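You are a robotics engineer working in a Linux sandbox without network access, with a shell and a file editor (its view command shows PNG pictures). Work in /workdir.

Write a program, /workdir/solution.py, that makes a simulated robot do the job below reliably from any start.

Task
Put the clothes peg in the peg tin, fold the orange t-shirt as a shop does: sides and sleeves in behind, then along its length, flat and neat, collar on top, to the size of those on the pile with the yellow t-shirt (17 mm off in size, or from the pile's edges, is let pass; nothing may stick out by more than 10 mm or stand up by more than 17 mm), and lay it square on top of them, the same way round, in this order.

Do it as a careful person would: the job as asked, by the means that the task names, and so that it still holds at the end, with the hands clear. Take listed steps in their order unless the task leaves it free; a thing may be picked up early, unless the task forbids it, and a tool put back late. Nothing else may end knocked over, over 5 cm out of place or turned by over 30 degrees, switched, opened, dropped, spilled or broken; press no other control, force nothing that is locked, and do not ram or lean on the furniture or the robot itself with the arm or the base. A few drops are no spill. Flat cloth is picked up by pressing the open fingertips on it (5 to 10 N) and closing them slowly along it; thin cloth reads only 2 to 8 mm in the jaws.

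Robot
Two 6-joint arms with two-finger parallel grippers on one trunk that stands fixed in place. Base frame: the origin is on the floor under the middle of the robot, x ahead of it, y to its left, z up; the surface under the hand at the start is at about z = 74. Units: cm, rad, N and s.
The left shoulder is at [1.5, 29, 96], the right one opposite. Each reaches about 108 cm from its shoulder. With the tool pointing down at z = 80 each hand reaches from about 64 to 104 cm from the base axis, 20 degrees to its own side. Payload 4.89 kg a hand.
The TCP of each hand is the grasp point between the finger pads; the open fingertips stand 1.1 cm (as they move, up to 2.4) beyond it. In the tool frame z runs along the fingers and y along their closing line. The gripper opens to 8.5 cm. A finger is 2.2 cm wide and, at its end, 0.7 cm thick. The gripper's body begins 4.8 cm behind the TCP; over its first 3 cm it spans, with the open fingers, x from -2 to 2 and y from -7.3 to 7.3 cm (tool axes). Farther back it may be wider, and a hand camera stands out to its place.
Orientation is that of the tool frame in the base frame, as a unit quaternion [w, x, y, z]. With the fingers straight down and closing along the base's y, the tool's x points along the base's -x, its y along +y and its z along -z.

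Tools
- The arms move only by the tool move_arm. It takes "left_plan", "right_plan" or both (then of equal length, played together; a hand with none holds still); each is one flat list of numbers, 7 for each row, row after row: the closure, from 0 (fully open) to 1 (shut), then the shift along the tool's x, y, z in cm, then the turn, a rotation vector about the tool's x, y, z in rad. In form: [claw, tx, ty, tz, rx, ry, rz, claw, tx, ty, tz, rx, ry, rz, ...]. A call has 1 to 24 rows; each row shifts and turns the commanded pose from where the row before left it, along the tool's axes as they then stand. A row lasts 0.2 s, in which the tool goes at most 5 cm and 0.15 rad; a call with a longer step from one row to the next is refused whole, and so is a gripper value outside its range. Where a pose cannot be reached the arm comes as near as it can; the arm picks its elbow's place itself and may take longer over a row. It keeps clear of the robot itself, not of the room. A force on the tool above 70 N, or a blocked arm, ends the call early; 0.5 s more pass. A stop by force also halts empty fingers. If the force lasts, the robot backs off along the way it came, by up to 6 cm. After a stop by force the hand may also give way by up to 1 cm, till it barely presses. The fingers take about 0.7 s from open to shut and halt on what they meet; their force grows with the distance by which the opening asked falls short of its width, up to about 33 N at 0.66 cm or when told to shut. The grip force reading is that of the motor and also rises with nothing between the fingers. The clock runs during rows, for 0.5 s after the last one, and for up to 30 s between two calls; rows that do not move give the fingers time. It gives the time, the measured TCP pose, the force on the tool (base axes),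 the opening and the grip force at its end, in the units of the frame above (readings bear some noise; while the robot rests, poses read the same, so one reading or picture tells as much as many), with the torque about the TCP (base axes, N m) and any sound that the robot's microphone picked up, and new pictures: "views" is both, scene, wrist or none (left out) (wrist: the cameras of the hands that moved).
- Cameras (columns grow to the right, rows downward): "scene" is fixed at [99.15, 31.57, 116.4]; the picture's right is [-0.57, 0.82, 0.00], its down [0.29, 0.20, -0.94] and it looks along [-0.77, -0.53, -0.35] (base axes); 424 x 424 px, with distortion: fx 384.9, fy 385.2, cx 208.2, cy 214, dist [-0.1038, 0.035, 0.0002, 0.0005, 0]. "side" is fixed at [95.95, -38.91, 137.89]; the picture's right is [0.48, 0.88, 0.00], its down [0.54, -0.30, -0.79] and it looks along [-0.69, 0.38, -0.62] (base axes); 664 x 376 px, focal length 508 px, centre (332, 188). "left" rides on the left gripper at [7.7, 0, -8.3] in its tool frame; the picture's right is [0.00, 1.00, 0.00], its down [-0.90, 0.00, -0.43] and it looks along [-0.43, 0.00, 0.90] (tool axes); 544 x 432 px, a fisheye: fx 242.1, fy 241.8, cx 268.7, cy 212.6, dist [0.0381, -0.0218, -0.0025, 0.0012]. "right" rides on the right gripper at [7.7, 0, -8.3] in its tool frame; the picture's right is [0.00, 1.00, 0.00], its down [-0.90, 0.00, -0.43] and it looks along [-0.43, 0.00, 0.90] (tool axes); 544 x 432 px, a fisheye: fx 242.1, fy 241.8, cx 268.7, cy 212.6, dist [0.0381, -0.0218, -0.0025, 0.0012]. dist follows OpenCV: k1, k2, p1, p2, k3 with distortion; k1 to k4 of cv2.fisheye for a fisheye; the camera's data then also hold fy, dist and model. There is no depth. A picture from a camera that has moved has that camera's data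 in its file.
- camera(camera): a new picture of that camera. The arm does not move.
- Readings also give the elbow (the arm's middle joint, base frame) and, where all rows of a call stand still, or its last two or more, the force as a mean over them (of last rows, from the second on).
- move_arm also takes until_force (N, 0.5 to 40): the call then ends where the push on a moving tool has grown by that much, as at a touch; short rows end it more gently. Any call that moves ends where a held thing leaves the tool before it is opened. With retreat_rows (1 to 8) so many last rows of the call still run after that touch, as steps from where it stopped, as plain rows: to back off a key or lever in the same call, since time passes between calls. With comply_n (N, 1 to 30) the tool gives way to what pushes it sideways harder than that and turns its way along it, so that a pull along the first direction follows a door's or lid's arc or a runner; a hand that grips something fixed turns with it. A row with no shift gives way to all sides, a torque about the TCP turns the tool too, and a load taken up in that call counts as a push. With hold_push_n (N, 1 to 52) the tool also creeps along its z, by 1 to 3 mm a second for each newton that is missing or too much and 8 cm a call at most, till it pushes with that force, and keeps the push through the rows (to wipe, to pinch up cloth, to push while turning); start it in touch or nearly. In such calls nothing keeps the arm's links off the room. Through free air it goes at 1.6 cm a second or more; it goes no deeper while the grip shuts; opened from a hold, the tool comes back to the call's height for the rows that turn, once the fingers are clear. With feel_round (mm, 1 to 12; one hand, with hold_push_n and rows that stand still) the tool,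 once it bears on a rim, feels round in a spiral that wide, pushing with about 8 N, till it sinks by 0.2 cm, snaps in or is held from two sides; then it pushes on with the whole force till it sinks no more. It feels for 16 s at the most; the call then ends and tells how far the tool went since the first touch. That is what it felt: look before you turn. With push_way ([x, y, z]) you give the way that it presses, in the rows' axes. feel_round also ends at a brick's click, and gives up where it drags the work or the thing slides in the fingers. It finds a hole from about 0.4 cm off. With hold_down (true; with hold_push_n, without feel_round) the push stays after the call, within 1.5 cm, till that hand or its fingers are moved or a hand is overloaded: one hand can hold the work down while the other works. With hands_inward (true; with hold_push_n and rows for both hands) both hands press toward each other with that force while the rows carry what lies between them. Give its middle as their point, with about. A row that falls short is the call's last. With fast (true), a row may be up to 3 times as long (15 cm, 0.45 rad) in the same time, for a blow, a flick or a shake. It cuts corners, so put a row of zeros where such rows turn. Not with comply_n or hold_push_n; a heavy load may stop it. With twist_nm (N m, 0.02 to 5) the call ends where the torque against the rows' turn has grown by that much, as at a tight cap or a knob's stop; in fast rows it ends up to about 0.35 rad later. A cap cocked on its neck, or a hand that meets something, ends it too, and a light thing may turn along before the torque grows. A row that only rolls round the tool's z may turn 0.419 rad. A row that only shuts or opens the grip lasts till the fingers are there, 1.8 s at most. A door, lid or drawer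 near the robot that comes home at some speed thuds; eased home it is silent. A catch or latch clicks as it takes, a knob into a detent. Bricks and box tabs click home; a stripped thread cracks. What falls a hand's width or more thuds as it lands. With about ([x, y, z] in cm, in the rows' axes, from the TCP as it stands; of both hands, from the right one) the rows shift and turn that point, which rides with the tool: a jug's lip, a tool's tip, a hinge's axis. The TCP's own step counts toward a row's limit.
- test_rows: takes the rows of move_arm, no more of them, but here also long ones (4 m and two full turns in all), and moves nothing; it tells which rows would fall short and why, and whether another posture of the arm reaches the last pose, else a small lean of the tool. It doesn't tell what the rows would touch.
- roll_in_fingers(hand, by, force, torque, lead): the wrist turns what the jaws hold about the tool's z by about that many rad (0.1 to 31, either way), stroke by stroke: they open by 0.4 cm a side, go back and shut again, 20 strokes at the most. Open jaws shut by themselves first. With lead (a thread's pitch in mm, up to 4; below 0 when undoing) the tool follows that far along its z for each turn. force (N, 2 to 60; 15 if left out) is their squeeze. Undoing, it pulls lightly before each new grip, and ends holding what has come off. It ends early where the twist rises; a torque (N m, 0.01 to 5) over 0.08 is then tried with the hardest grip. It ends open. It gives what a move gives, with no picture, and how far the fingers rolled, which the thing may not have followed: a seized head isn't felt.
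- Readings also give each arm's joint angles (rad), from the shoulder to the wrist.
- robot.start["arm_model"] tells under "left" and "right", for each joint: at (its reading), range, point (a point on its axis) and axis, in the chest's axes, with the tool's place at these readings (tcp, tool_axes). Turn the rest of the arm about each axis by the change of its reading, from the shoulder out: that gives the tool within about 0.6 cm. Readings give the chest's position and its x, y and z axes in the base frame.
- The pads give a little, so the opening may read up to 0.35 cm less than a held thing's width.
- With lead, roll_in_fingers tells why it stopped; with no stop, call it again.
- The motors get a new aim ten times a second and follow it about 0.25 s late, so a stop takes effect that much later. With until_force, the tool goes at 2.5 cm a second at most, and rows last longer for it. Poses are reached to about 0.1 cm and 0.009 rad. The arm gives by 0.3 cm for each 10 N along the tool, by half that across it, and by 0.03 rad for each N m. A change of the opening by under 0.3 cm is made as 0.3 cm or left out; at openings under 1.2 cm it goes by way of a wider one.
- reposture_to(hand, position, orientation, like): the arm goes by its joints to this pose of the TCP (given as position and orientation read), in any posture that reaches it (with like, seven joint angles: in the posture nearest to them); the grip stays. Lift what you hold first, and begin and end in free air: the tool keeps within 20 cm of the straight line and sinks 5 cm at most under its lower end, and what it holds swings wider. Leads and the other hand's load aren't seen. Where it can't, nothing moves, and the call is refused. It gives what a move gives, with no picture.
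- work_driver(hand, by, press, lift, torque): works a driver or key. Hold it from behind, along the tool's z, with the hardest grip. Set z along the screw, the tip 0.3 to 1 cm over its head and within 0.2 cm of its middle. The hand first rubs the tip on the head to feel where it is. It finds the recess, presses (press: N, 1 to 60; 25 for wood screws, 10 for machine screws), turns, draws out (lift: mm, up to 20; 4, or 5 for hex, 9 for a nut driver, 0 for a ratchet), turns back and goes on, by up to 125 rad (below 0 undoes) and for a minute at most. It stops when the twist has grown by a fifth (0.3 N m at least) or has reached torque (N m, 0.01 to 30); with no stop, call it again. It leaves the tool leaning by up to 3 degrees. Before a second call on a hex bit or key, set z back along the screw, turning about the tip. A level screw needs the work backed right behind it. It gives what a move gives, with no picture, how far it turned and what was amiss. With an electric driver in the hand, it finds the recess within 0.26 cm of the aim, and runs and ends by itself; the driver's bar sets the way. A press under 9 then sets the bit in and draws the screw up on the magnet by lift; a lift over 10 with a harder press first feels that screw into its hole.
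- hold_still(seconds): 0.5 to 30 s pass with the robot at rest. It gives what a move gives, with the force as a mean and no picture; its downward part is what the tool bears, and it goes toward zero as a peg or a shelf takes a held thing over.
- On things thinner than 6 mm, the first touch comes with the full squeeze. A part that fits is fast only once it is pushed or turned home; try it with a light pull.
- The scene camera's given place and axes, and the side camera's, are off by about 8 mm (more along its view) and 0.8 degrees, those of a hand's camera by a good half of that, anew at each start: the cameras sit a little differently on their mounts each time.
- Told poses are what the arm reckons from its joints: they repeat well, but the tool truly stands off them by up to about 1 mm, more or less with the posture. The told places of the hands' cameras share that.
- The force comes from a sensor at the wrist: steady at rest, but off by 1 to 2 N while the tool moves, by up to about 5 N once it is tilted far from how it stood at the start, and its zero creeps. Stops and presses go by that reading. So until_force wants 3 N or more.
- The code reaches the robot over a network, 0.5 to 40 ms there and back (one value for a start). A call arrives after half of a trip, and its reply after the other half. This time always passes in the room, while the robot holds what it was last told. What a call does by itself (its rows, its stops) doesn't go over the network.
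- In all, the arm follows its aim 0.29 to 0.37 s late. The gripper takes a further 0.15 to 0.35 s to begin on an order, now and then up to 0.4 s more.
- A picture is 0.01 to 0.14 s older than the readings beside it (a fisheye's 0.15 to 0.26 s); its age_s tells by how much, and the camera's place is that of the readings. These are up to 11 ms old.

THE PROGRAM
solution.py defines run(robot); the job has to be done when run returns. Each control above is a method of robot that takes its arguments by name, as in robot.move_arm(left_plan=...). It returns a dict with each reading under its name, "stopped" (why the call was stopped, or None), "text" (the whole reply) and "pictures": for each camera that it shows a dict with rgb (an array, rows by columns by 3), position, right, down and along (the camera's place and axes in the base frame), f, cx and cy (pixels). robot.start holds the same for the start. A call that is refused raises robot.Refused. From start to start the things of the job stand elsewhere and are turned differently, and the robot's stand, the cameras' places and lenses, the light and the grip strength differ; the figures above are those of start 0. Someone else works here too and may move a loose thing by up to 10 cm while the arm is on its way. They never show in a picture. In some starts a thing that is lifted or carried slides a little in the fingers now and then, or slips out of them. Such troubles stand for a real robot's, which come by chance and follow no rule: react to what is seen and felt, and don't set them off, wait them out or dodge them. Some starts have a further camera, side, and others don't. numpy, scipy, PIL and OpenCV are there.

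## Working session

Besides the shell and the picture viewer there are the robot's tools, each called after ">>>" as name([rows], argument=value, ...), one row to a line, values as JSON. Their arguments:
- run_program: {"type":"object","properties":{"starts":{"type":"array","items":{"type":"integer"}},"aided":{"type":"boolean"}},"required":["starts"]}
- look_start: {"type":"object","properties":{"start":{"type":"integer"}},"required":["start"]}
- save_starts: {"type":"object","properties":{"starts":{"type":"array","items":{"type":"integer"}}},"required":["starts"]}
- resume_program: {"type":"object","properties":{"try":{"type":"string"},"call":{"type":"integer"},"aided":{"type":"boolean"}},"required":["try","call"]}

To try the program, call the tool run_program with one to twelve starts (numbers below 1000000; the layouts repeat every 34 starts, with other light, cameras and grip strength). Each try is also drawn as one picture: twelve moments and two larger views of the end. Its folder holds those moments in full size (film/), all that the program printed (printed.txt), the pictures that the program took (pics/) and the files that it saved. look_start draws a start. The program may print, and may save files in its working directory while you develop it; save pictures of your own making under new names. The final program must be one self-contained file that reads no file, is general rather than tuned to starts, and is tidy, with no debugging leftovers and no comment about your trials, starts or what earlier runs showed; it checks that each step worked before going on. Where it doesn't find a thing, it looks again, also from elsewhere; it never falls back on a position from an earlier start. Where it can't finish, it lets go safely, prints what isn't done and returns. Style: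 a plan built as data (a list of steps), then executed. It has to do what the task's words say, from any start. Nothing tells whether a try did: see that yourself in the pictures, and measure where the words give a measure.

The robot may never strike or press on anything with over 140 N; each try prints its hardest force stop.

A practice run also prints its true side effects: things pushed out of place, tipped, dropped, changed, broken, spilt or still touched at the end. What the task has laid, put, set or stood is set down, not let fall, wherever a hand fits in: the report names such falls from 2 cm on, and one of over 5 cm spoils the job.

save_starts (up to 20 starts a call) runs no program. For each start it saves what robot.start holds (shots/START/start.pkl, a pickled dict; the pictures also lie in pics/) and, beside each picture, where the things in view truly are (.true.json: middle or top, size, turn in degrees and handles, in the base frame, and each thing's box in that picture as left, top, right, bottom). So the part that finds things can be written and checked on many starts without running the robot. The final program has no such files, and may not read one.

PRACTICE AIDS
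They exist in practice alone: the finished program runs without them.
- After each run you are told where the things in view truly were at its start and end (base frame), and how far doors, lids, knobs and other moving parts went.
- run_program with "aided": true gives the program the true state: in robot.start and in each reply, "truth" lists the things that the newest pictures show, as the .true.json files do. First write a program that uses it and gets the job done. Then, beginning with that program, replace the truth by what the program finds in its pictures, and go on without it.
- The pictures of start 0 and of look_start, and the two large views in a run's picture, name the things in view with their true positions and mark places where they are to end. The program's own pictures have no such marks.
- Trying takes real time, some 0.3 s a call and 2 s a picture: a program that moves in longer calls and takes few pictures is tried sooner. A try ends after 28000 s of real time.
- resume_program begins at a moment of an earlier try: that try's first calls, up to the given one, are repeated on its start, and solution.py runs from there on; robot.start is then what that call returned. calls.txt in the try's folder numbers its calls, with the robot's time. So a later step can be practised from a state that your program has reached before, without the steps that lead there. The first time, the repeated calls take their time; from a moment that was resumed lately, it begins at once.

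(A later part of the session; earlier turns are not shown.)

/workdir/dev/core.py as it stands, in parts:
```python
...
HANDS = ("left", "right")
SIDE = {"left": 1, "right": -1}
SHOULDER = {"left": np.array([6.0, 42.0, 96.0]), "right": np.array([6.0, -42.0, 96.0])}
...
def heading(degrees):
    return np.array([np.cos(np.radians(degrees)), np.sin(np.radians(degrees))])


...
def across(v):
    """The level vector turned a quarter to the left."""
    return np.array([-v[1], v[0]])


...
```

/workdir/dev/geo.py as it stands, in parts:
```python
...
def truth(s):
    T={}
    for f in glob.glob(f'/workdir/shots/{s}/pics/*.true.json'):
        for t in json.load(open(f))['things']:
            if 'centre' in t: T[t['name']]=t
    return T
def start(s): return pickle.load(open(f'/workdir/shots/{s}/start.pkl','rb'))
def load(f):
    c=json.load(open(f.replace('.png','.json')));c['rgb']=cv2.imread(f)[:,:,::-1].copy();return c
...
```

```bash
cd /workdir; cat dev/tops.py dev/mo.py dev/pv.py dev/lg.sh dev/link.sh dev/lay.py; cat dev/fake.py; cat /tmp/dry.py; ls runs/014_start612; cat runs/014_start612/log.txt | cut -c1-260
```

```text
import sys;sys.path.insert(0,'/workdir/dev')
from geo import *
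# tops.py cols scale x0 x1 y0 y1 z files
c=int(sys.argv[1]);s,x0,x1,y0,y1,z=map(float,sys.argv[2:8]);out=[]
for f in sys.argv[8:]:
    im=grid(ortho(pickle.load(open(f,'rb')),x0,x1,y0,y1,z,s),x0,x1,y0,y1,s,10)
    t='/'.join(f.split('/')[-2:])[:-4]
    cv2.putText(im,t,(3,im.shape[0]-6),0,.5,(0,0,0),3);cv2.putText(im,t,(3,im.shape[0]-6),0,.5,(255,255,255),1);out.append(im)
while len(out)%c: out.append(out[0]*0)
cv2.imwrite('/workdir/dev/m.jpg',np.vstack([np.hstack(out[i:i+c]) for i in range(0,len(out),c)]),[1,88])
import sys,cv2,numpy as np
# usage: mo.py cols scale files...
c=int(sys.argv[1]);s=float(sys.argv[2]);ims=[cv2.imread(f) for f in sys.argv[3:]]
H=max(i.shape[0] for i in ims);W=max(i.shape[1] for i in ims)
out=[]
for i,f in zip(ims,sys.argv[3:]):
    o=np.zeros((H,W,3),np.uint8);o[:i.shape[0],:i.shape[1]]=i
    o=cv2.resize(o,None,fx=s,fy=s,interpolation=cv2.INTER_CUBIC if s>1 else cv2.INTER_AREA)
    q=f.split('/');t=' '.join(x.replace('.png','').replace('.jpg','') for x in q if x not in('pics','runs','..','','workdir'))[-34:]
    cv2.putText(o,t,(3,12),0,.42,(0,0,0),3);cv2.putText(o,t,(3,12),0,.42,(255,255,255),1);out.append(o)
while len(out)%c: out.append(out[0]*0)
cv2.imwrite('/workdir/dev/m.jpg',np.vstack([np.hstack(out[i:i+c]) for i in range(0,len(out),c)]),[1,88])
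import sys;sys.path.insert(0,'/workdir/dev')
from geo import *
# pv.py dir tags... : top view from left camera + side crop
cols=[]
for t in sys.argv[1:]:
    d,t=t.split(':')
    L=lambda f:pickle.load(open(sorted(glob.glob(f'/workdir/runs/{d}*/'+f))[-1],'rb'))
    b=og(L(f'p*{t}_l*'),46,94,-23,21,78.5,10)
    c=cv2.resize(L(f'p*{t}_s*')['rgb'][196:376,340:620,::-1],(440,283),interpolation=cv2.INTER_CUBIC)
    cols.append(np.vstack([b,c]))
cv2.imwrite('/workdir/dev/m.jpg',np.hstack(cols),[1,88])
for d in "$@"; do grep -v "^       \|yellow" /workdir/runs/$d*/log.txt | sed 's/F\[[^]]*\]//g; s/e\[[^]]*\]//g' | cut -c1-${W:-160}; done
rm -rf /tmp/v; mkdir -p /tmp/v; for d in /workdir/runs/$1*; do v=$(head -1 $d/log.txt | cut -d' ' -f2); ln -sfn $d /tmp/v/$(printf %02d $v); done
import sys;sys.path.insert(0,'/workdir/dev')
from geo import *
R=lambda v:[round(x) for x in v[:2]]
for s in range(10,34):
    T=truth(s);y=T.get('folded yellow t-shirt');t=T.get('peg tin');o=T['orange t-shirt'];p=T.get('clothes peg')
    print(s,'pile',y and (R(y['centre']),round(y['yaw']+90)),'tin',t and R(t['centre']),'peg',p and R(p['centre']),'heap',R(o['centre']),'cuff',R(o['own_corners'][2]))
"""kinematic stand-in for dry runs of the motion code"""
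import pickle,numpy as np,sys
from scipy.spatial.transform import Rotation as Ro
class Fake:
    class Refused(Exception): pass
    def __init__(s,n=0,truth=None):
        s.start=pickle.load(open(f'/workdir/shots/{n}/start.pkl','rb'));s.start['truth']=truth;s.r=dict(s.start);s.t=0
        s.P={h:(np.array(s.r[h+'_position']),Ro.from_quat(np.roll(s.r[h+'_orientation'],-1))) for h in('left','right')}
    def move_arm(s,**kw):
        r=dict(s.r);r['text']='';r['stopped']=None
        for h in s.P:
            if h+'_plan' in kw:
                rows=np.reshape(kw[h+'_plan'],(-1,7));p,R=s.P[h];assert len(rows)<=24
                for w in rows:
                    assert np.linalg.norm(w[1:4])<=5 and (np.linalg.norm(w[4:])<=.15 or np.abs(w[1:6]).max()<1e-6),w
                    p=p+R.apply(w[1:4]);R=R*Ro.from_rotvec(w[4:])
                s.P[h]=(p,R);r[h+'_position']=p.round(2).tolist();r[h+'_orientation']=np.roll(R.as_quat(),1).tolist();r[h+'_gripper_width']=max(.35,8.5*(1-w[0]));r[h+'_force']=[0,0,round(max(0,(76.65-p[2])*33),1)]
        s.t+=.5+.2*len(rows);r['clock']=round(s.t,1);s.r=r;return r
    def camera(s,camera): return dict(text='',stopped=None,pictures=s.start['pictures'],truth=s.start['truth'])
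import sys,pickle,os;sys.path[:0]=['/workdir','/workdir/dev'];os.chdir('/tmp');open('log.txt','w')
import solution as s,fake
tr=list(pickle.load(open('/tmp/v/02/p04_hemlay_r.pkl','rb'))['truth'].values())
for k in range(12):
    s.variant=lambda t:k
    f=fake.Fake(0,tr);s.run(f);print(f.t)
calls.txt
film
film.png
log.txt
p01_line_l.pkl
p02_cufflay_r.pkl
p03_hemlay_r.pkl
p04_flap_r.pkl
p05_stack_r.pkl
p06_carry_s.pkl
p07_end_l.pkl
p08_end_s.pkl
pics
printed.txt
solution.py
variant 5 {'hh': 7.7, 'drag': 0, 'b2': 1.3, 'ht': -2.5, 'b3': 3.5, 'x0': 33} 1798403293.3220563
[2] peg t 4.2 | l [47.57, -8.47, 76.65] F[0.3, -0.2, 1.0] w1.6 g26.3 e[-0.02, 0.03, -0.05] | r [58.0, -40.0, 102.44] F[0.8, 0.5, 0.1] w4.28 g0.0 e[-0.0, 0.0, 0.04]
       [[46.0, -22.1, 74.1], [53.0, -20.0, 74.1], [60.3, -29.1, 74.1], [47.0, -13.6, 74.1]] neck [62.4, -21.0, 74.5] top 85.1 open 0.2
   press {'r': (0.9, 74.1)}
   press {'r': (3.7, 73.85)}
[9] pinched t 18.6 | l [45.87, 9.2, 102.41] F[-0.3, 0.3, -0.2] w3.48 g0.0 e[-0.02, 0.01, 0.01] | r [61.34, -26.96, 76.66] F[0.5, 0.1, 3.9] w0.51 g18.1 e[0.07, -0.05, 0.22]
       [[46.0, -22.1, 74.1], [53.0, -20.0, 74.1], [61.7, -27.2, 75.7], [47.0, -13.6, 74.1]] neck [62.4, -21.0, 74.5] top 85.1 open 0.19
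[12] line t 26.5 | l [55.03, -8.4, 106.36] F[0.1, 0.6, -0.9] w8.51 g0.0 e[0.03, 0.01, -0.0] | r [51.93, -57.09, 79.9] F[0.7, 0.5, 0.1] w0.47 g17.2 e[-0.07, -0.09, 0.0]
       [[42.0, -13.2, 74.2], [53.1, -33.8, 74.1], [51.9, -57.3, 78.9], [55.1, -14.5, 75.1]] neck [44.3, -35.8, 74.2] top 79.9 open 0.42
   press {'l': (0.8, 74.1)}
   press {'l': (4.3, 73.85)}
[16] pinched t 34.8 | l [53.15, -15.55, 76.64] F[0.4, 0.6, 4.7] w0.47 g26.3 e[0.0, -0.05, 0.2] | r [51.94, -57.06, 79.91] F[-0.2, 1.2, -0.5] w0.47 g17.4 e[-0.06, -0.06, 0.01]
       [[41.3, -13.5, 74.3], [53.1, -33.8, 74.1], [51.9, -57.3, 78.9], [53.2, -14.8, 74.2]] neck [44.3, -35.9, 74.2] top 79.9 open 0.4
   taut 22.0 [-0.2, 0.4, 0.4, 0.1, 0.4, 0.3, 0.3, 0.5, 0.5, 0.5]
[33] look cufflay t 62.8 | l [51.9, 8.02, 102.39] F[0.1, 0.0, -0.3] w2.49 g0.0 | r [62.37, -32.02, 110.38] F[0.1, -0.3, -0.3] w8.51 g0.0
       [[42.1, -17.3, 74.9], [43.5, -48.3, 75.2], [72.0, -54.3, 76.3], [71.7, -9.4, 74.9]] neck [62.2, -31.7, 74.6] top 77.4 open 0.72
   press {'l': (0.4, 74.1), 'r': (1.6, 74.1)}
   press {'l': (4.0, 73.85), 'r': (4.5, 74.0)}
[37] pinched t 71.6 | l [44.11, -18.68, 76.56] F[-2.0, -0.3, 4.3] w0.32 g8.7 e[-0.09, -0.08, 0.18] | r [45.5, -46.8, 76.63] F[-0.9, 0.7, 3.5] w0.25 g26.3 e[0.02, -0.0, 0.11]
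       [[44.1, -17.5, 74.2], [45.5, -47.7, 75.2], [71.8, -54.2, 76.3], [71.2, -9.4, 74.9]] neck [62.0, -31.7, 74.6] top 77.4 open 0.7
   taut 15.37 [0.2, 0.2, 0.8, 1.1, 1.8]
[45] down t 85.7 | l [80.01, -16.45, 77.1] F[-0.3, -2.0, -0.3] w0.32 g8.7 e[-0.1, 0.03, 0.05] | r [80.51, -47.26, 77.03] F[-0.8, 1.7, 0.7] w0.25 g26.7 e[0.01, -0.03, -0.07]
       [[80.4, -15.6, 74.7], [80.5, -48.2, 75.7], [52.8, -54.7, 74.8], [54.2, -14.1, 74.1]] neck [40.7, -33.3, 74.2] top 77.5 open 0.89
[49] look hemlay t 91.8 | l [51.9, 7.95, 102.44] F[0.2, 0.1, 0.0] w2.6 g0.1 | r [62.35, -32.0, 110.36] F[0.3, -1.4, -1.2] w8.51 g0.1
       [[83.2, -17.1, 74.7], [83.3, -48.0, 74.9], [52.9, -54.8, 74.8], [54.4, -14.1, 74.1]] neck [40.9, -33.4, 74.2] top 77.4 open 0.93
   press {'r': (3.1, 74.1)}
[52] pinched t 98.5 | l [51.92, 7.96, 102.42] F[-0.3, -0.2, 0.1] w2.6 g0.1 e[-0.08, -0.03, 0.02] | r [81.69, -46.32, 76.67] F[-0.1, 0.2, 2.1] w0.44 g6.1 e[0.02, -0.14, 0.07]
       [[83.2, -17.1, 74.7], [83.2, -46.4, 74.8], [52.9, -54.8, 74.8], [54.4, -14.1, 74.1]] neck [40.9, -33.4, 74.2] top 77.4 open 0.92
TXT 57 stopped in row 8 (right hand): the force on the tool changed by as much as was asked; the commanded pose now lies on the row's line, as far along as the tool got
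   press {'r': (1.7, 74.22)}
   press {'r': (2.6, 74.12)}
   press {'r': (4.8, 74.05)}
[60] pinched t 112.2 | l [51.92, 7.97, 102.42] F[0.3, 0.0, -0.6] w2.6 g0.1 e[-0.08, -0.02, 0.02] | r [57.52, -50.32, 76.64] F[0.6, -1.6, 3.5] w0.15 g26.8 e[0.0, -0.1, 0.08]
       [[83.2, -17.1, 74.7], [82.4, -33.4, 75.2], [55.7, -52.5, 74.5], [54.4, -14.1, 74.1]] neck [41.0, -33.5, 74.2] top 77.4 open 0.81
   press {'r': (2.4, 74.1)}
   press {'r': (3.3, 74.03)}
[67] pinched t 126.3 | l [51.92, 7.96, 102.42] F[0.2, 1.0, -0.4] w2.6 g0.1 e[-0.08, -0.03, 0.02] | r [81.64, -18.89, 76.6] F[-0.7, 1.6, 4.3] w0.4 g6.8 e[0.0, 0.1, 0.07]
       [[83.7, -18.7, 74.4], [82.3, -33.1, 75.1], [54.7, -36.9, 74.8], [54.4, -14.1, 74.1]] neck [41.0, -33.5, 74.2] top 78.1 open 0.72
   press {'r': (5.3, 74.1)}
[73] pinched t 138.2 | l [51.92, 7.97, 102.41] F[0.0, 0.2, 0.0] w2.6 g0.0 e[-0.08, -0.02, 0.01] | r [58.18, -16.69, 76.65] F[0.9, -0.1, 2.9] w0.11 g26.5 e[-0.0, 0.04, 0.05]
       [[83.3, -31.6, 75.7], [82.7, -34.4, 75.1], [54.7, -36.9, 74.8], [56.1, -14.6, 74.1]] neck [41.1, -33.2, 74.2] top 78.1 open 0.62
[78] look flap t 146.5 | l [51.93, 7.97, 102.41] F[0.2, 0.6, -0.7] w2.6 g0.1 | r [62.46, -32.0, 110.21] F[0.0, 0.4, -0.3] w8.47 g0.1
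       [[82.9, -32.1, 75.8], [82.7, -34.4, 75.1], [54.8, -37.1, 74.7], [55.6, -31.3, 75.8]] neck [41.1, -33.3, 74.2] top 78.1 open 0.53
   press {'l': (3.1, 74.83), 'r': (4.8, 74.58)}
[81] pinched t 155.8 | l [81.4, -26.23, 76.82] F[0.3, 0.7, 1.6] w0.32 g26.9 e[0.04, 0.16, -0.06] | r [81.82, -38.0, 77.02] F[1.0, 0.3, 4.1] w0.32 g26.6 e[0.08, 0.01, 0.1]
       [[82.7, -32.1, 75.9], [82.2, -34.5, 75.6], [54.8, -37.1, 74.7], [55.6, -31.3, 75.8]] neck [41.1, -33.3, 74.2] top 78.1 open 0.53
[82] hemfold t 159.9 | l [44.9, -27.39, 77.93] F[0.1, 0.7, 1.2] w0.32 g26.6 e[0.01, 0.08, -0.13] | r [44.95, -38.9, 78.0] F[1.1, -0.1, 0.9] w0.32 g27.0 e[0.04, 0.08, -0.06]
       [[43.4, -32.5, 74.4], [44.9, -35.4, 76.3], [54.2, -37.0, 74.7], [54.0, -31.2, 75.8]] neck [41.1, -33.3, 74.2] top 78.2 open 0.29
[86] look stack t 166.7 | l [52.02, 7.99, 102.33] F[0.6, 0.0, -0.1] w2.64 g0.1 | r [56.44, -31.91, 102.22] F[-0.3, -0.6, -0.3] w8.47 g0.1
       [[43.5, -32.5, 74.3], [43.2, -35.4, 75.1], [54.3, -37.0, 74.7], [54.3, -31.3, 75.8]] neck [41.2, -33.2, 74.2] top 78.1 open 0.29
TXT 88 stopped in row 8 (left hand): the force on the tool changed by as much as was asked; the commanded pose now lies on the row's line, as far along as the tool got
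   press {'l': (2.7, 74.93), 'r': (3.1, 74.77)}
   press {'l': (3.1, 74.86), 'r': (4.5, 74.72)}
[90] pinched t 177.6 | l [58.98, -26.46, 77.57] F[1.5, 0.0, 4.5] w0.65 g16.4 e[0.05, 0.03, 0.09] | r [59.19, -39.22, 77.43] F[1.8, 0.8, 4.2] w0.68 g23.0 e[0.07, -0.02, 0.1]
       [[43.4, -32.5, 74.3], [43.3, -35.6, 75.2], [53.9, -37.0, 74.7], [54.0, -31.2, 75.9]] neck [41.0, -33.3, 74.2] top 77.5 open 0.28
[91] up t 180.2 | l [45.12, -26.67, 98.19] F[0.1, 0.9, 0.1] w0.51 g26.8 e[-0.04, -0.03, -0.16] | r [45.43, -39.75, 98.18] F[0.5, 0.8, -0.7] w0.65 g21.8 e[0.01, 0.05, -0.17]
       [[43.4, -30.9, 78.3], [44.4, -35.1, 79.2], [45.4, -36.1, 83.6], [44.1, -32.4, 84.7]] neck [45.5, -34.2, 74.7] top 98.1 open 0.1
[92] free t 181.2 | l [47.13, -26.65, 103.21] F[-0.1, 0.6, -0.3] w0.51 g27.2 e[-0.03, -0.05, -0.14] | r [47.4, -39.7, 103.22] F[0.7, 0.1, -1.2] w0.65 g21.8 e[-0.02, 0.06, -0.13]
       [[46.6, -30.4, 83.3], [47.1, -34.8, 84.3], [47.8, -35.7, 87.5], [47.3, -31.0, 86.9]] neck [50.4, -34.1, 79.4] top 103.2 open 0.11
[94] over t 185.9 | l [84.17, 15.42, 103.88] F[0.3, -0.3, -0.5] w0.51 g26.9 e[0.03, -0.09, 0.03] | r [89.45, 3.4, 103.51] F[0.9, 0.4, -0.7] w0.65 g21.6 e[-0.04, -0.01, -0.13]
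       [[84.5, 11.7, 83.8], [87.5, 8.4, 84.7], [88.6, 7.8, 87.0], [85.6, 11.6, 87.3]] neck [89.3, 9.4, 80.0] top 103.7 open 0.11
[95] laid t 189.0 | l [66.76, 6.33, 81.85] F[2.3, 1.0, 3.7] w0.51 g26.6 e[0.03, 0.07, 0.2] | r [72.91, -5.42, 81.83] F[2.6, 1.5, 5.0] w0.65 g21.9 e[-0.01, -0.04, 0.18]
       [[80.3, 9.5, 78.7], [83.1, 5.5, 78.5], [82.9, 4.7, 80.1], [80.1, 8.8, 79.0]] neck [87.8, 9.1, 77.2] top 81.8 open 0.31
[100] end t 196.1 | l [74.87, 4.07, 106.34] F[0.0, 0.3, 0.3] w8.47 g0.0 | r [54.87, -34.86, 102.35] F[0.2, 0.0, -0.4] w2.64 g0.0
       [[79.8, 9.3, 78.8], [83.1, 5.5, 78.5], [82.6, 4.5, 80.0], [79.6, 8.6, 79.1]] neck [86.8, 9.1, 78.3] top 81.5 open 0.33
{'name': 'orange t-shirt', 'centre': [75.7, 3.7, 79.4], 'corners': [[63.1, 7.2, 81.0], [71.5, -8.8, 78.8], [89.3, -3.0, 77.6], [79.8, 17.5, 77.6]], 'top_z': 81.5, 'own_corners': [[79.8, 9.3, 78.8], [83.1, 5.5, 78.5], [82.6, 4.5, 80.0], [79.6, 8.6, 79.1]], 'lie
1798404544.3922431
```

View /workdir/start0/pics/000_side.png

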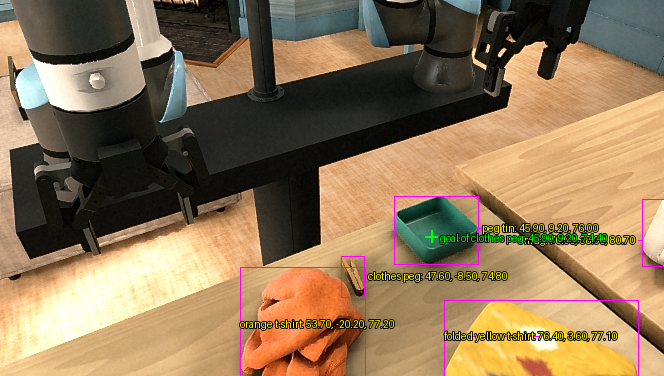

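```bash
cd /workdir; python3 dev/tops.py 6 5 32 90 -62 -4 74.5 /tmp/v/0[0-5]/p02*pkl /tmp/v/0[0-5]/p03*pkl /tmp/v/0[0-5]/p04*pkl; cp dev/m.jpg /tmp/a.jpg; python3 dev/tops.py 6 7 56 96 -16 24 80.5 /tmp/v/*/p07*pkl; cp dev/m.jpg /tmp/b.jpg
```

```text
(no output)
```

View /tmp/a.jpg

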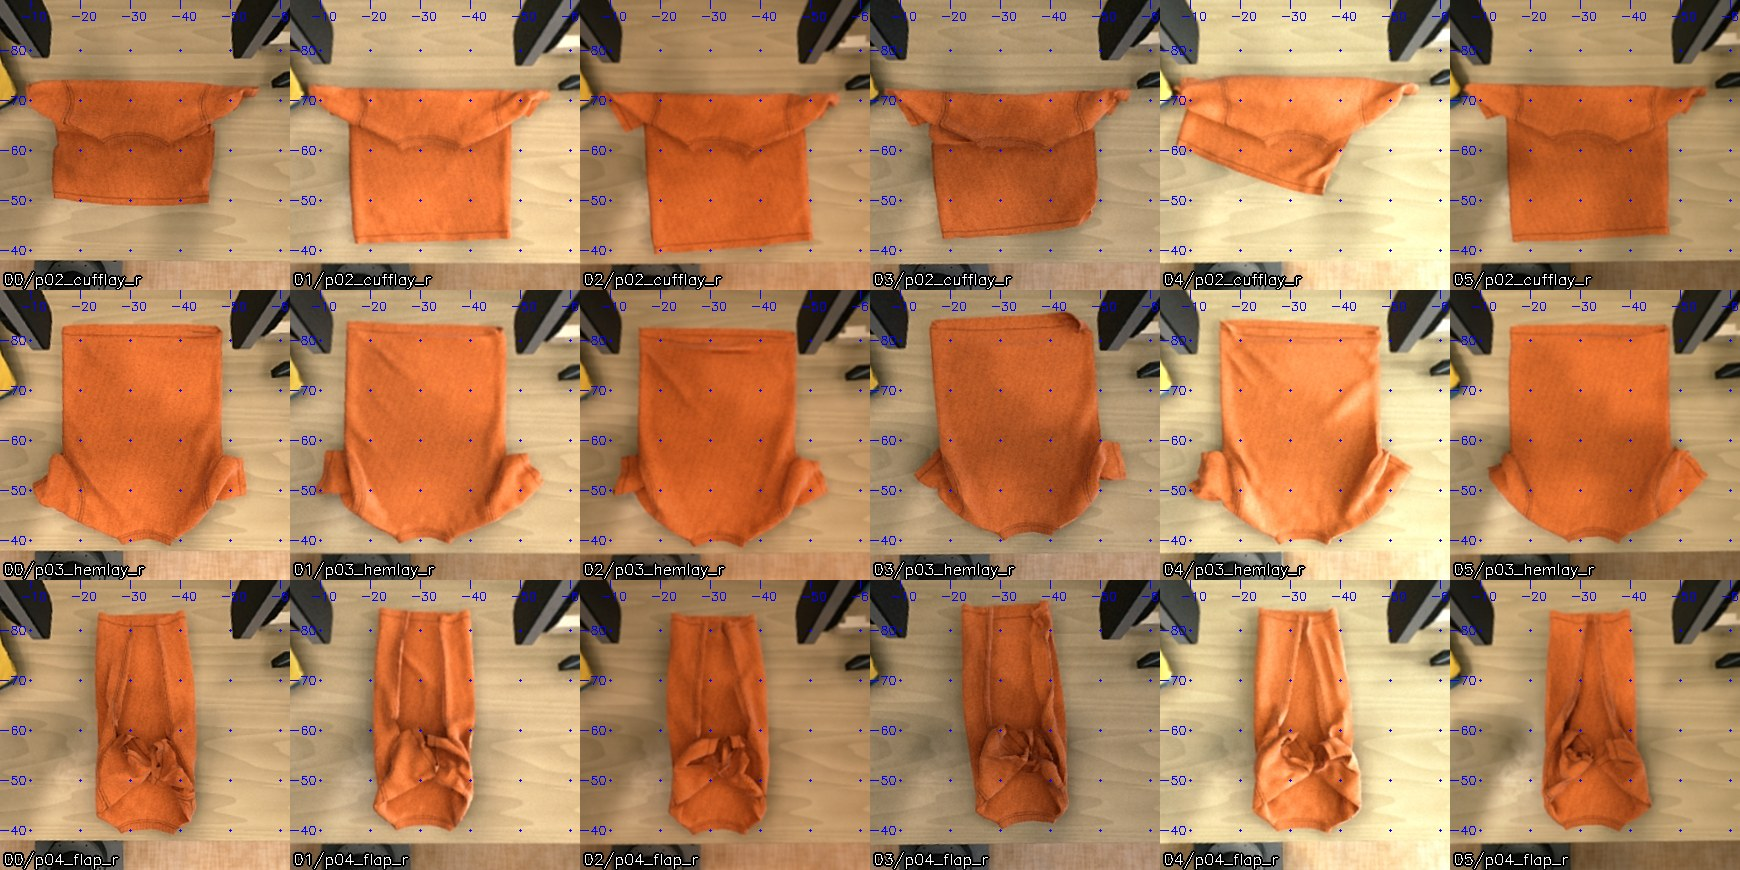

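View /tmp/b.jpg

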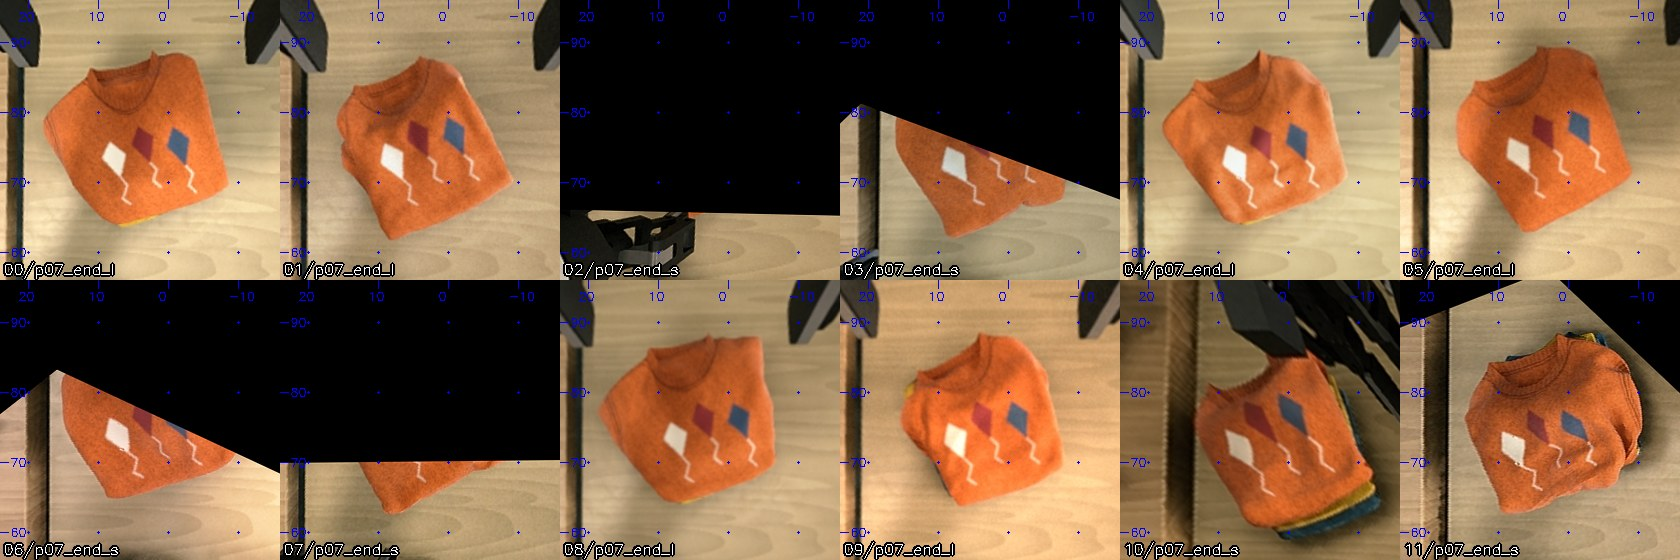

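```bash
cd /workdir; python3 dev/tops.py 6 6 30 72 -46 2 74.5 /tmp/v/*/p01*pkl; cp dev/m.jpg /tmp/a.jpg; python3 dev/tops.py 6 5 32 90 -62 -4 74.5 runs/007*/p*hemlay_r.pkl runs/006*/p*hemlay_r.pkl; cp dev/m.jpg /tmp/b.jpg; python3 - <<'E'
import sys;sys.path.insert(0,'dev')
from geo import *
T=truth(0)
for k,v in T.items(): print(k,{a:b for a,b in v.items() if a not in('name','box')})
print(pickle.load(open('/tmp/v/05/p07_end_l.pkl','rb'))['truth']['orange t-shirt'])
E
```

```text
clothes peg {'centre': [47.6, -8.5, 74.8], 'size': [7.6, 1.8, 1.6], 'yaw': 168.0, 'tilt': 0, 'foot_top_z': [74.0, 75.6]}
orange t-shirt {'centre': [53.7, -20.2, 77.2], 'corners': [[42.9, -17.0, 74.4], [60.5, -31.0, 74.8], [64.3, -22.8, 74.2], [45.0, -11.7, 74.3]], 'top_z': 85.1, 'own_corners': [[46.0, -22.1, 74.1], [53.0, -20.0, 74.1], [60.3, -29.0, 74.1], [47.0, -13.6, 74.1]], 'lies_open': 0.2, 'neck': [62.4, -21.0, 74.5]}
peg tin {'centre': [45.9, 9.2, 76.0], 'size': [11.0, 11.0, 4.0], 'yaw': -91.0, 'tilt': 0, 'foot_top_z': [74.0, 78.0]}
folded yellow t-shirt {'centre': [76.4, 3.6, 77.1], 'size': [18.9, 22.9, 2.1], 'yaw': -66.0, 'tilt': 0, 'foot_top_z': [76.1, 78.2]}
folded blue t-shirt {'centre': [77.2, 4.3, 75.0], 'size': [18.9, 22.9, 2.1], 'yaw': -69.0, 'tilt': 0, 'foot_top_z': [73.8, 76.2]}
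miniature television {'centre': [73.5, -61.0, 76.7], 'size': [6.8, 1.4, 5.4], 'yaw': -86.0, 'tilt': 0, 'foot_top_z': [74.0, 79.4]}
mug {'centre': [70.0, 38.0, 80.7], 'size': [11.6, 7.8, 9.5], 'yaw': -70.0, 'tilt': 0, 'foot_top_z': [76.0, 85.5], 'handles': [[71.8, 33.0, 81.5]]}
miniature window shade {'centre': [81.3, -59.0, 75.4], 'size': [6.6, 2.1, 2.8], 'yaw': -88.0, 'tilt': 0, 'foot_top_z': [74.0, 76.8]}
{'name': 'orange t-shirt', 'centre': [75.7, 3.7, 79.4], 'corners': [[63.1, 7.2, 81.0], [71.5, -8.8, 78.8], [89.3, -3.0, 77.6], [79.8, 17.5, 77.6]], 'top_z': 81.5, 'own_corners': [[79.8, 9.3, 78.8], [83.1, 5.5, 78.5], [82.6, 4.5, 80.0], [79.6, 8.6, 79.1]], 'lies_open': 0.33, 'neck': [86.8, 9.1, 78.3]}Traceback (most recent call last):
  File "/workdir/dev/tops.py", line 6, in <module>
    im=grid(ortho(pickle.load(open(f,'rb')),x0,x1,y0,y1,z,s),x0,x1,y0,y1,s,10)
                              ~~~~^^^^^^^^
FileNotFoundError: [Errno 2] No such file or directory: 'runs/006*/p*hemlay_r.pkl'
```

View /tmp/a.jpg

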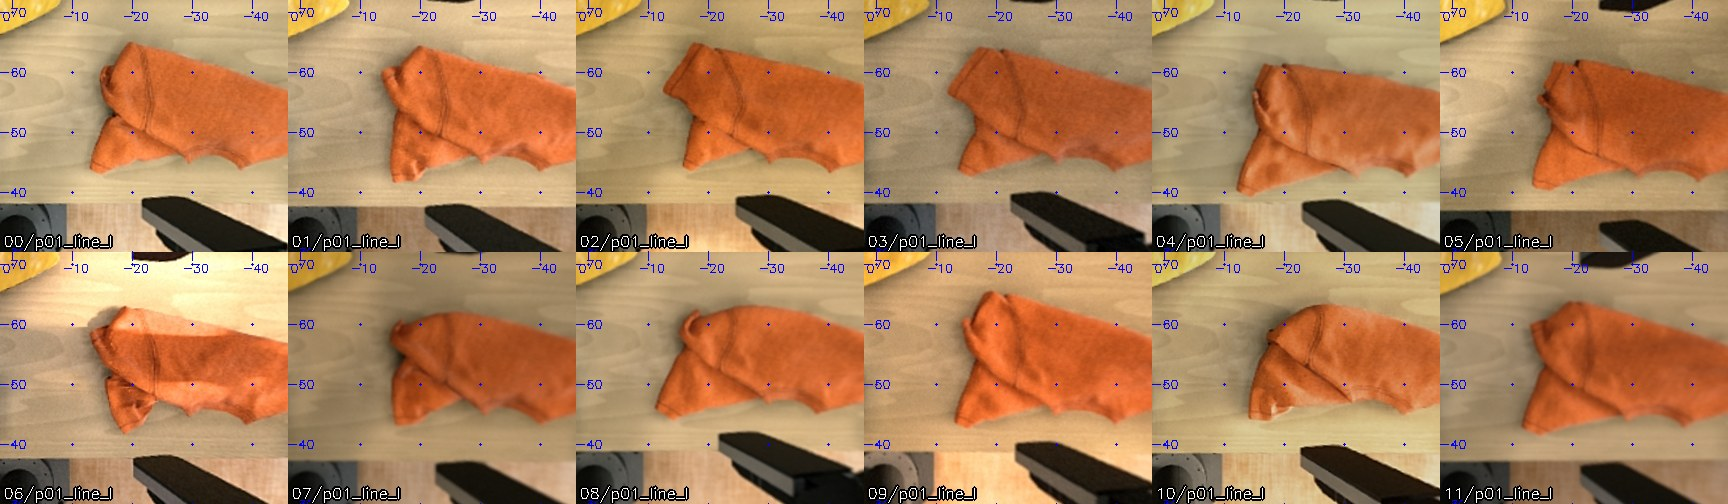

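View /tmp/b.jpg

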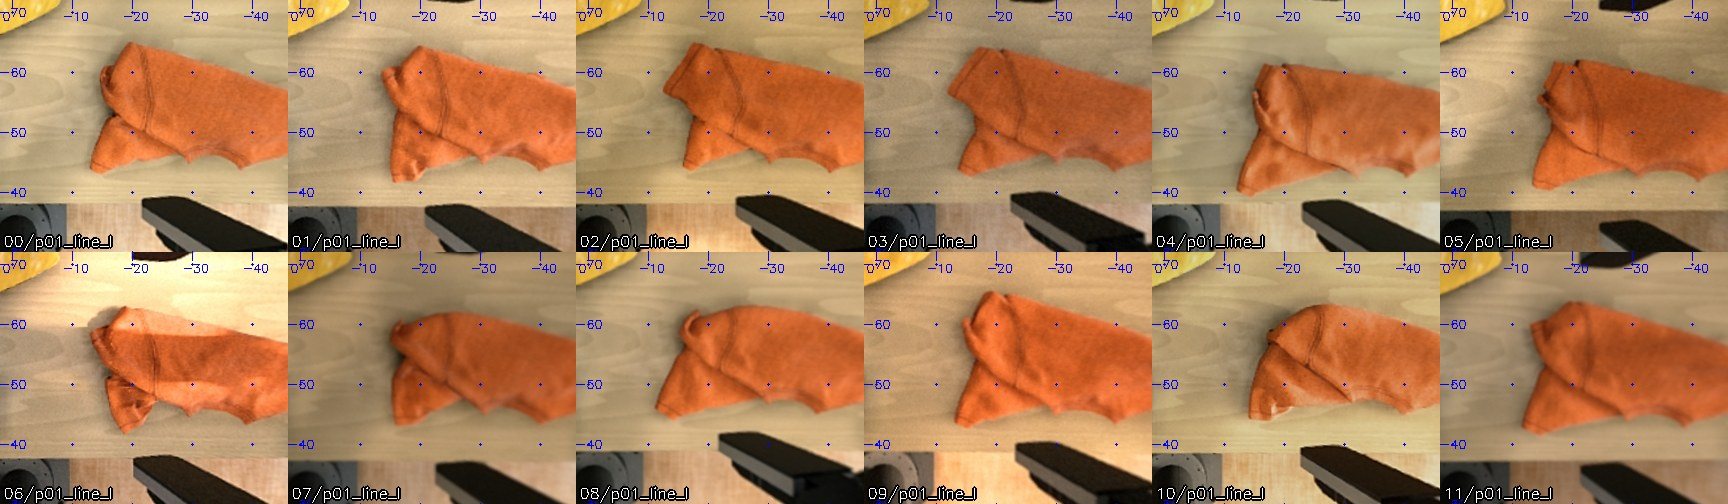

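```bash
cd /workdir; ls runs/007_start0 runs/006_start0; grep -n "def hemlay" -A22 dev/e4.py | cut -c1-260; grep -n "VAR" dev/e4.py | head -3 | cut -c1-300; for d in runs/007*; do head -1 $d/log.txt | cut -c1-150; echo $d; done; python3 dev/tops.py 6 5 32 90 -62 -4 74.5 runs/007*/p*hemlay_r.pkl
```

```text
runs/006_start0:
calls.txt
film
film.png
log.txt
p01_line.jpg
p01_line.pkl
p02_top.jpg
p02_top.pkl
p03_held.jpg
p03_held.pkl
p04_held.jpg
p04_held.pkl
p05_scene.jpg
p05_scene.pkl
p06_top.jpg
p06_top.pkl
pics
printed.txt
solution.py

runs/007_start0:
calls.txt
film
film.png
log.txt
p01_line_l.pkl
p02_cufflay_r.pkl
p03_hemheld_l.pkl
p04_hemlay_r.pkl
p05_sleeve_r.pkl
p06_flap_r.pkl
p07_flap_r.pkl
p08_stack_r.pkl
p09_carry_s.pkl
p10_carry_s.pkl
p11_carry_s.pkl
p12_end_l.pkl
p13_end_s.pkl
pics
printed.txt
solution.py
71:def hemlay(A,S,V):
72-    oc,n=T(S);a,b=(oc[0],oc[1]) if oc[0][1]>oc[1][1] else (oc[1],oc[0])
73-    v=unit(a-b);u=-across(v);c={'left':a,'right':b};sp={};Rs={}
74-    for h in HANDS:
75-        if V['mode']=='x':
76-            Rs[h]=pointing_down(bearing(u)-90*SIDE[h]);sp[h]=(c[h]+u*V['b']-SIDE[h]*v*1.3,-u,Rs[h])
77-        else:
78-            Rs[h]=pointing_down(bearing(u));sp[h]=(c[h]+u*V['b']-SIDE[h]*v*2.2,SIDE[h]*v,leaned(Rs[h],V.get('t0',0),u))
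79-    pinch(A,S,sp,V['w'])
80-    half=np.linalg.norm((A.tip('left')-A.tip('right'))[:2])/2;m=(A.tip('left')+A.tip('right'))[:2]/2;Y=(0,1)
81-    A.move(chain(pair(A,m+u*4,v,half,82,Rs)));S.tag='hemheld';A.picture('left');S.show('held',A)
82-    Rs={h:pointing_down(-90*SIDE[h] if V['mode']=='x' else 0) for h in HANDS}
83-    A.move(chain(pair(A,(52,-32),Y,half,105,Rs),pair(A,(42,-32),Y,half,119,Rs),pair(A,(38,-32),Y,half,119,Rs)),rest=2)
84-    t1=V.get('t1',0)
85-    A.move(chain(pair(A,(38,-32),Y,half,113,Rs),pair(A,(74,-32),Y,half,80,Rs),pair(A,(80,-32),Y,half,74+V['zr'],Rs,-t1)),rest=1);S.show('down',A)
86-    release(A,S,HANDS,V['wr'],{h:np.array([V['out'],0,0.]) for h in HANDS});look(A,S,'hemlay')
87-def flaps(A,S,V):
88-    oc,n=T(S);hem=(oc[0]+oc[1])/2;u=unit(n-hem);v=across(u);HW=9.0
89-    def fold(c,out,side,h):
90-        s=(c-n)@v*side;p=c-out*V['b2'];d=(p-n)@v*side-HW;q=p-side*v*(2*d-.6)
91-        R0=pointing_down(yaw_for(h,p,out,0 if abs(wrap(bearing(out)))>45 else -90));R=tilt_pinch(h,p,R0)
92-        pinch(A,S,{h:(p,out,R)},V['w'])
93-        R1=pointing_down(yaw_for(h,q,out-2*(out@v)*v,bearing(-R0[:2,0])))
133:VAR=[dict(mode='x',b=1.0,w=2.5,zr=.8,wr=2.5,out=0,b2=1.0,cuff=1.5,b3=2,two=1),
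146:    k=variant('e4');V=VAR[k];log('variant',k,V,time.time());print('variant',k)
variant 11 {'mode': 'x', 'b': 1.5, 'w': 2.5, 'zr': 0.8, 'wr': 2.5, 'out': 2, 'b2': 1.5, 'cuff': 4, 'b3': 2, 'two': 0, 't2': 40} 1798397824.04792
runs/007_start0
variant 3 {'mode': 'x', 'b': 3.0, 'w': 3.5, 'zr': 0.8, 'wr': 3.5, 'out': 0, 'b2': 3.0, 'cuff': 1.5, 'b3': 3, 'two': 0} 1798397775.7592995
runs/007_start102
variant 8 {'mode': 'x', 'b': 2.2, 'w': 1.8, 'zr': 0.8, 'wr': 4, 'out': 2, 'b2': 2.2, 'cuff': 1.5, 'b3': 4, 'two': 1, 't2': 40} 1798397821.2731164
runs/007_start136
variant 10 {'mode': 'y', 'b': 0.3, 'w': 2.5, 'zr': 1.2, 'wr': 2.5, 'out': 2, 'b2': 1.5, 'cuff': 1.5, 'b3': 2, 'two': 1, 't0': 30, 't2': -30} 179839782
runs/007_start170
variant 2 {'mode': 'x', 'b': 2.2, 'w': 2.5, 'zr': 0.8, 'wr': 2.5, 'out': 0, 'b2': 2.2, 'cuff': 1.5, 'b3': 3, 'two': 1} 1798397775.547294
runs/007_start204
variant 0 {'mode': 'x', 'b': 1.0, 'w': 2.5, 'zr': 0.8, 'wr': 2.5, 'out': 0, 'b2': 1.0, 'cuff': 1.5, 'b3': 2, 'two': 1} 1798397774.683184
runs/007_start238
variant 5 {'mode': 'x', 'b': 2.2, 'w': 2.5, 'zr': 0.5, 'wr': 2.5, 'out': 4, 'b2': 2.2, 'cuff': 4, 'b3': 1.5, 'two': 0} 1798397775.819644
runs/007_start272
variant 9 {'mode': 'y', 'b': 0.0, 'w': 2.5, 'zr': 0.8, 'wr': 2.5, 'out': 0, 'b2': 1.5, 'cuff': 1.5, 'b3': 4, 'two': 0, 't2': 40} 1798397822.9060254
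runs/007_start306
variant 4 {'mode': 'x', 'b': 1.5, 'w': 2.5, 'zr': 0.5, 'wr': 2.5, 'out': 4, 'b2': 1.5, 'cuff': 4, 'b3': 1.5, 'two': 1} 1798397775.770088
runs/007_start34
variant 1 {'mode': 'x', 'b': 1.5, 'w': 2.5, 'zr': 0.8, 'wr': 2.5, 'out': 0, 'b2': 1.5, 'cuff': 1.5, 'b3': 2, 'two': 0} 1798397774.99523
runs/007_start340
variant 6 {'mode': 'x', 'b': 1.5, 'w': 2.5, 'zr': 2.0, 'wr': 4, 'out': 0, 'b2': 1.5, 'cuff': 4, 'b3': 2.5, 'two': 1} 1798397815.3643844
runs/007_start374
variant 7 {'mode': 'x', 'b': 2.2, 'w': 2.5, 'zr': 2.0, 'wr': 4, 'out': 0, 'b2': 2.2, 'cuff': 4, 'b3': 2.5, 'two': 0} 1798397816.8888896
runs/007_start68
```

View /workdir/dev/m.jpg

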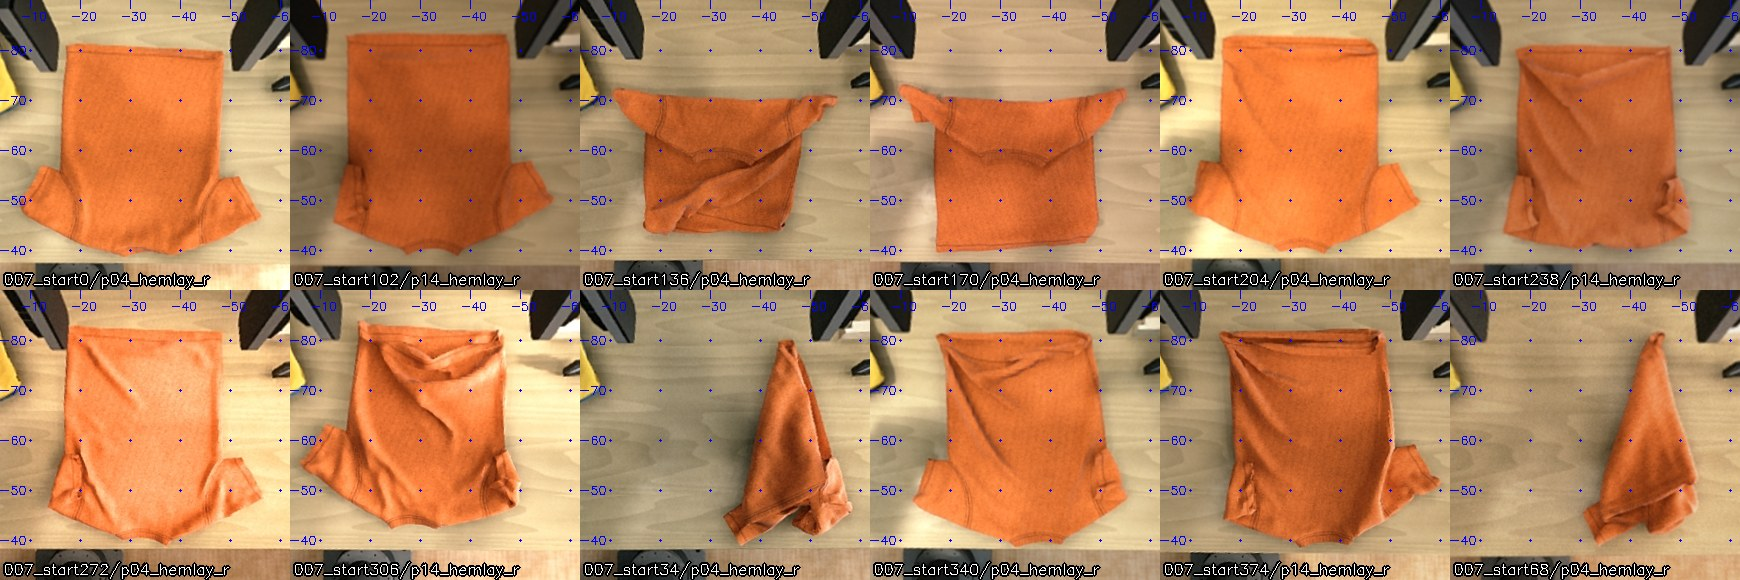

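```bash
cd /workdir; python3 - <<'E'
import sys;sys.path.insert(0,'dev')
from geo import *
exec(open('dev/core.py').read())
for s in range(34):
    T=truth(s);y=T.get('folded yellow t-shirt') ;m=T.get('miniature television');t=T.get('peg tin');o=T['orange t-shirt']
    if not y: print(s,'no pile');continue
    c=np.array(y['centre'][:2]);g=heading(y['yaw']+90)
    D=lambda h,p:round(np.linalg.norm(p-SHOULDER[h][:2]))
    st=start(s)
    print(s,'pile',c.round(),round(y['yaw']+90),'two:',[D(h,c+9*g+SIDE[h]*6.5*across(g)) for h in HANDS],[D(h,c-8*g+SIDE[h]*6.5*across(g)) for h in HANDS],'one',min(D(h,c+9*g) for h in HANDS),'tv',m and np.round(m['centre'][:2]),'tin',t and np.round(t['centre'][:2]),'heap',np.round(o['centre'][:2]),list(st['pictures']).count('side'))
E
```

```text
0 pile [76.  4.] 24 two: [81, 92] [70, 75] one 86 tv [ 74. -61.] tin [46.  9.] heap [ 54. -20.] 1
1 pile [61. 13.] 28 two: [63, 85] [52, 68] one 68 tv None tin [38. 26.] heap [ 52. -10.] 1
2 pile [77.  0.] -25 two: [91, 83] [74, 73] one 88 tv [ 74. -61.] tin [46. 16.] heap [ 60. -21.] 1
3 pile [67.  0.] 14 two: [76, 81] [64, 64] one 80 tv [ 64. -56.] tin [38. 19.] heap [ 53. -20.] 1
4 pile [84.  7.] -14 two: [94, 95] [77, 82] one 95 tv None tin [61. 18.] heap [ 76. -21.] 1
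5 pile [66.  8.] -10 two: [76, 80] [60, 68] one 78 tv [ 68. -56.] tin [43. 20.] heap [ 59. -21.] 1
6 pile [78. 10.] -16 two: [87, 90] [70, 79] one 88 tv [ 74. -51.] tin [48. 25.] heap [ 61. -15.] 1
7 pile [66.  1.] -4 two: [78, 78] [63, 64] one 81 tv [ 68. -66.] tin [41.  9.] heap [ 50. -25.] 1
8 pile [85. 18.] 8 two: [89, 105] [73, 89] one 91 tv [ 88. -46.] tin [62. 30.] heap [ 80. -10.] 1
9 pile [67.  0.] -15 two: [80, 76] [64, 64] one 80 tv None tin [44. 13.] heap [ 46. -24.] 1
10 no pile
11 pile [63. -3.] 26 two: [72, 78] [64, 61] one 77 tv [ 68. -66.] tin [40.  7.] heap [ 54. -26.] 1
12 pile [67. 11.] 25 two: [70, 88] [58, 72] one 74 tv [ 64. -51.] tin [38. 22.] heap [ 51. -12.] 1
13 pile [70.  9.] 14 two: [76, 88] [62, 72] one 79 tv [ 68. -56.] tin None heap [ 55. -11.] 1
14 pile [78.  6.] 11 two: [84, 93] [70, 77] one 88 tv [ 78. -56.] tin [52. 19.] heap [ 66. -25.] 1
15 pile [90. 26.] 10 two: [92, 113] [76, 98] one 94 tv None tin [61. 39.] heap [73.  6.] 1
16 no pile
17 pile [74.  2.] 1 two: [84, 86] [69, 71] one 87 tv [ 74. -61.] tin [49. 14.] heap [ 51. -22.] 1
18 pile [72.  9.] 11 two: [77, 89] [63, 73] one 81 tv [ 68. -56.] tin [44. 17.] heap [ 52. -21.] 1
19 pile [81. -3.] -11 two: [94, 89] [78, 75] one 92 tv [ 78. -61.] tin [54. 15.] heap [ 71. -26.] 1
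20 no pile
21 pile [68. -7.] -8 two: [84, 75] [69, 61] one 78 tv [ 64. -66.] tin [37.  9.] heap [ 45. -35.] 1
22 pile [65.  2.] 23 two: [72, 81] [62, 65] one 77 tv [ 64. -61.] tin [39. 15.] heap [ 52. -23.] 1
23 pile [59.  2.] 11 two: [69, 75] [56, 59] one 73 tv [ 64. -56.] tin [37. 18.] heap [ 55. -22.] 1
24 pile [65.  9.] -11 two: [75, 79] [59, 68] one 77 tv [ 64. -56.] tin [36. 20.] heap [ 51. -19.] 1
25 no pile
26 pile [88. 16.] -4 two: [94, 104] [77, 90] one 95 tv None tin [56. 34.] heap [70.  0.] 1
27 pile [63.  5.] 8 two: [71, 79] [57, 64] one 75 tv [ 64. -61.] tin [36. 12.] heap [ 46. -30.] 1
28 pile [82.  3.] 19 two: [87, 96] [75, 79] one 92 tv [ 78. -61.] tin [52. 12.] heap [ 66. -19.] 1
29 pile [82. -2.] 29 two: [87, 95] [78, 78] one 93 tv [ 78. -66.] tin [52.  8.] heap [ 62. -32.] 1
30 pile [62. 13.] -4 two: [70, 80] [54, 68] one 72 tv [ 64. -46.] tin None heap [45. -4.] 1
31 no pile
32 pile [88. 18.] -8 two: [94, 104] [77, 92] one 95 tv None tin [65. 25.] heap [ 82. -13.] 1
33 pile [58. 14.] 0 two: [65, 78] [49, 66] one 67 tv [ 64. -51.] tin [36. 21.] heap [ 44. -13.] 1
```

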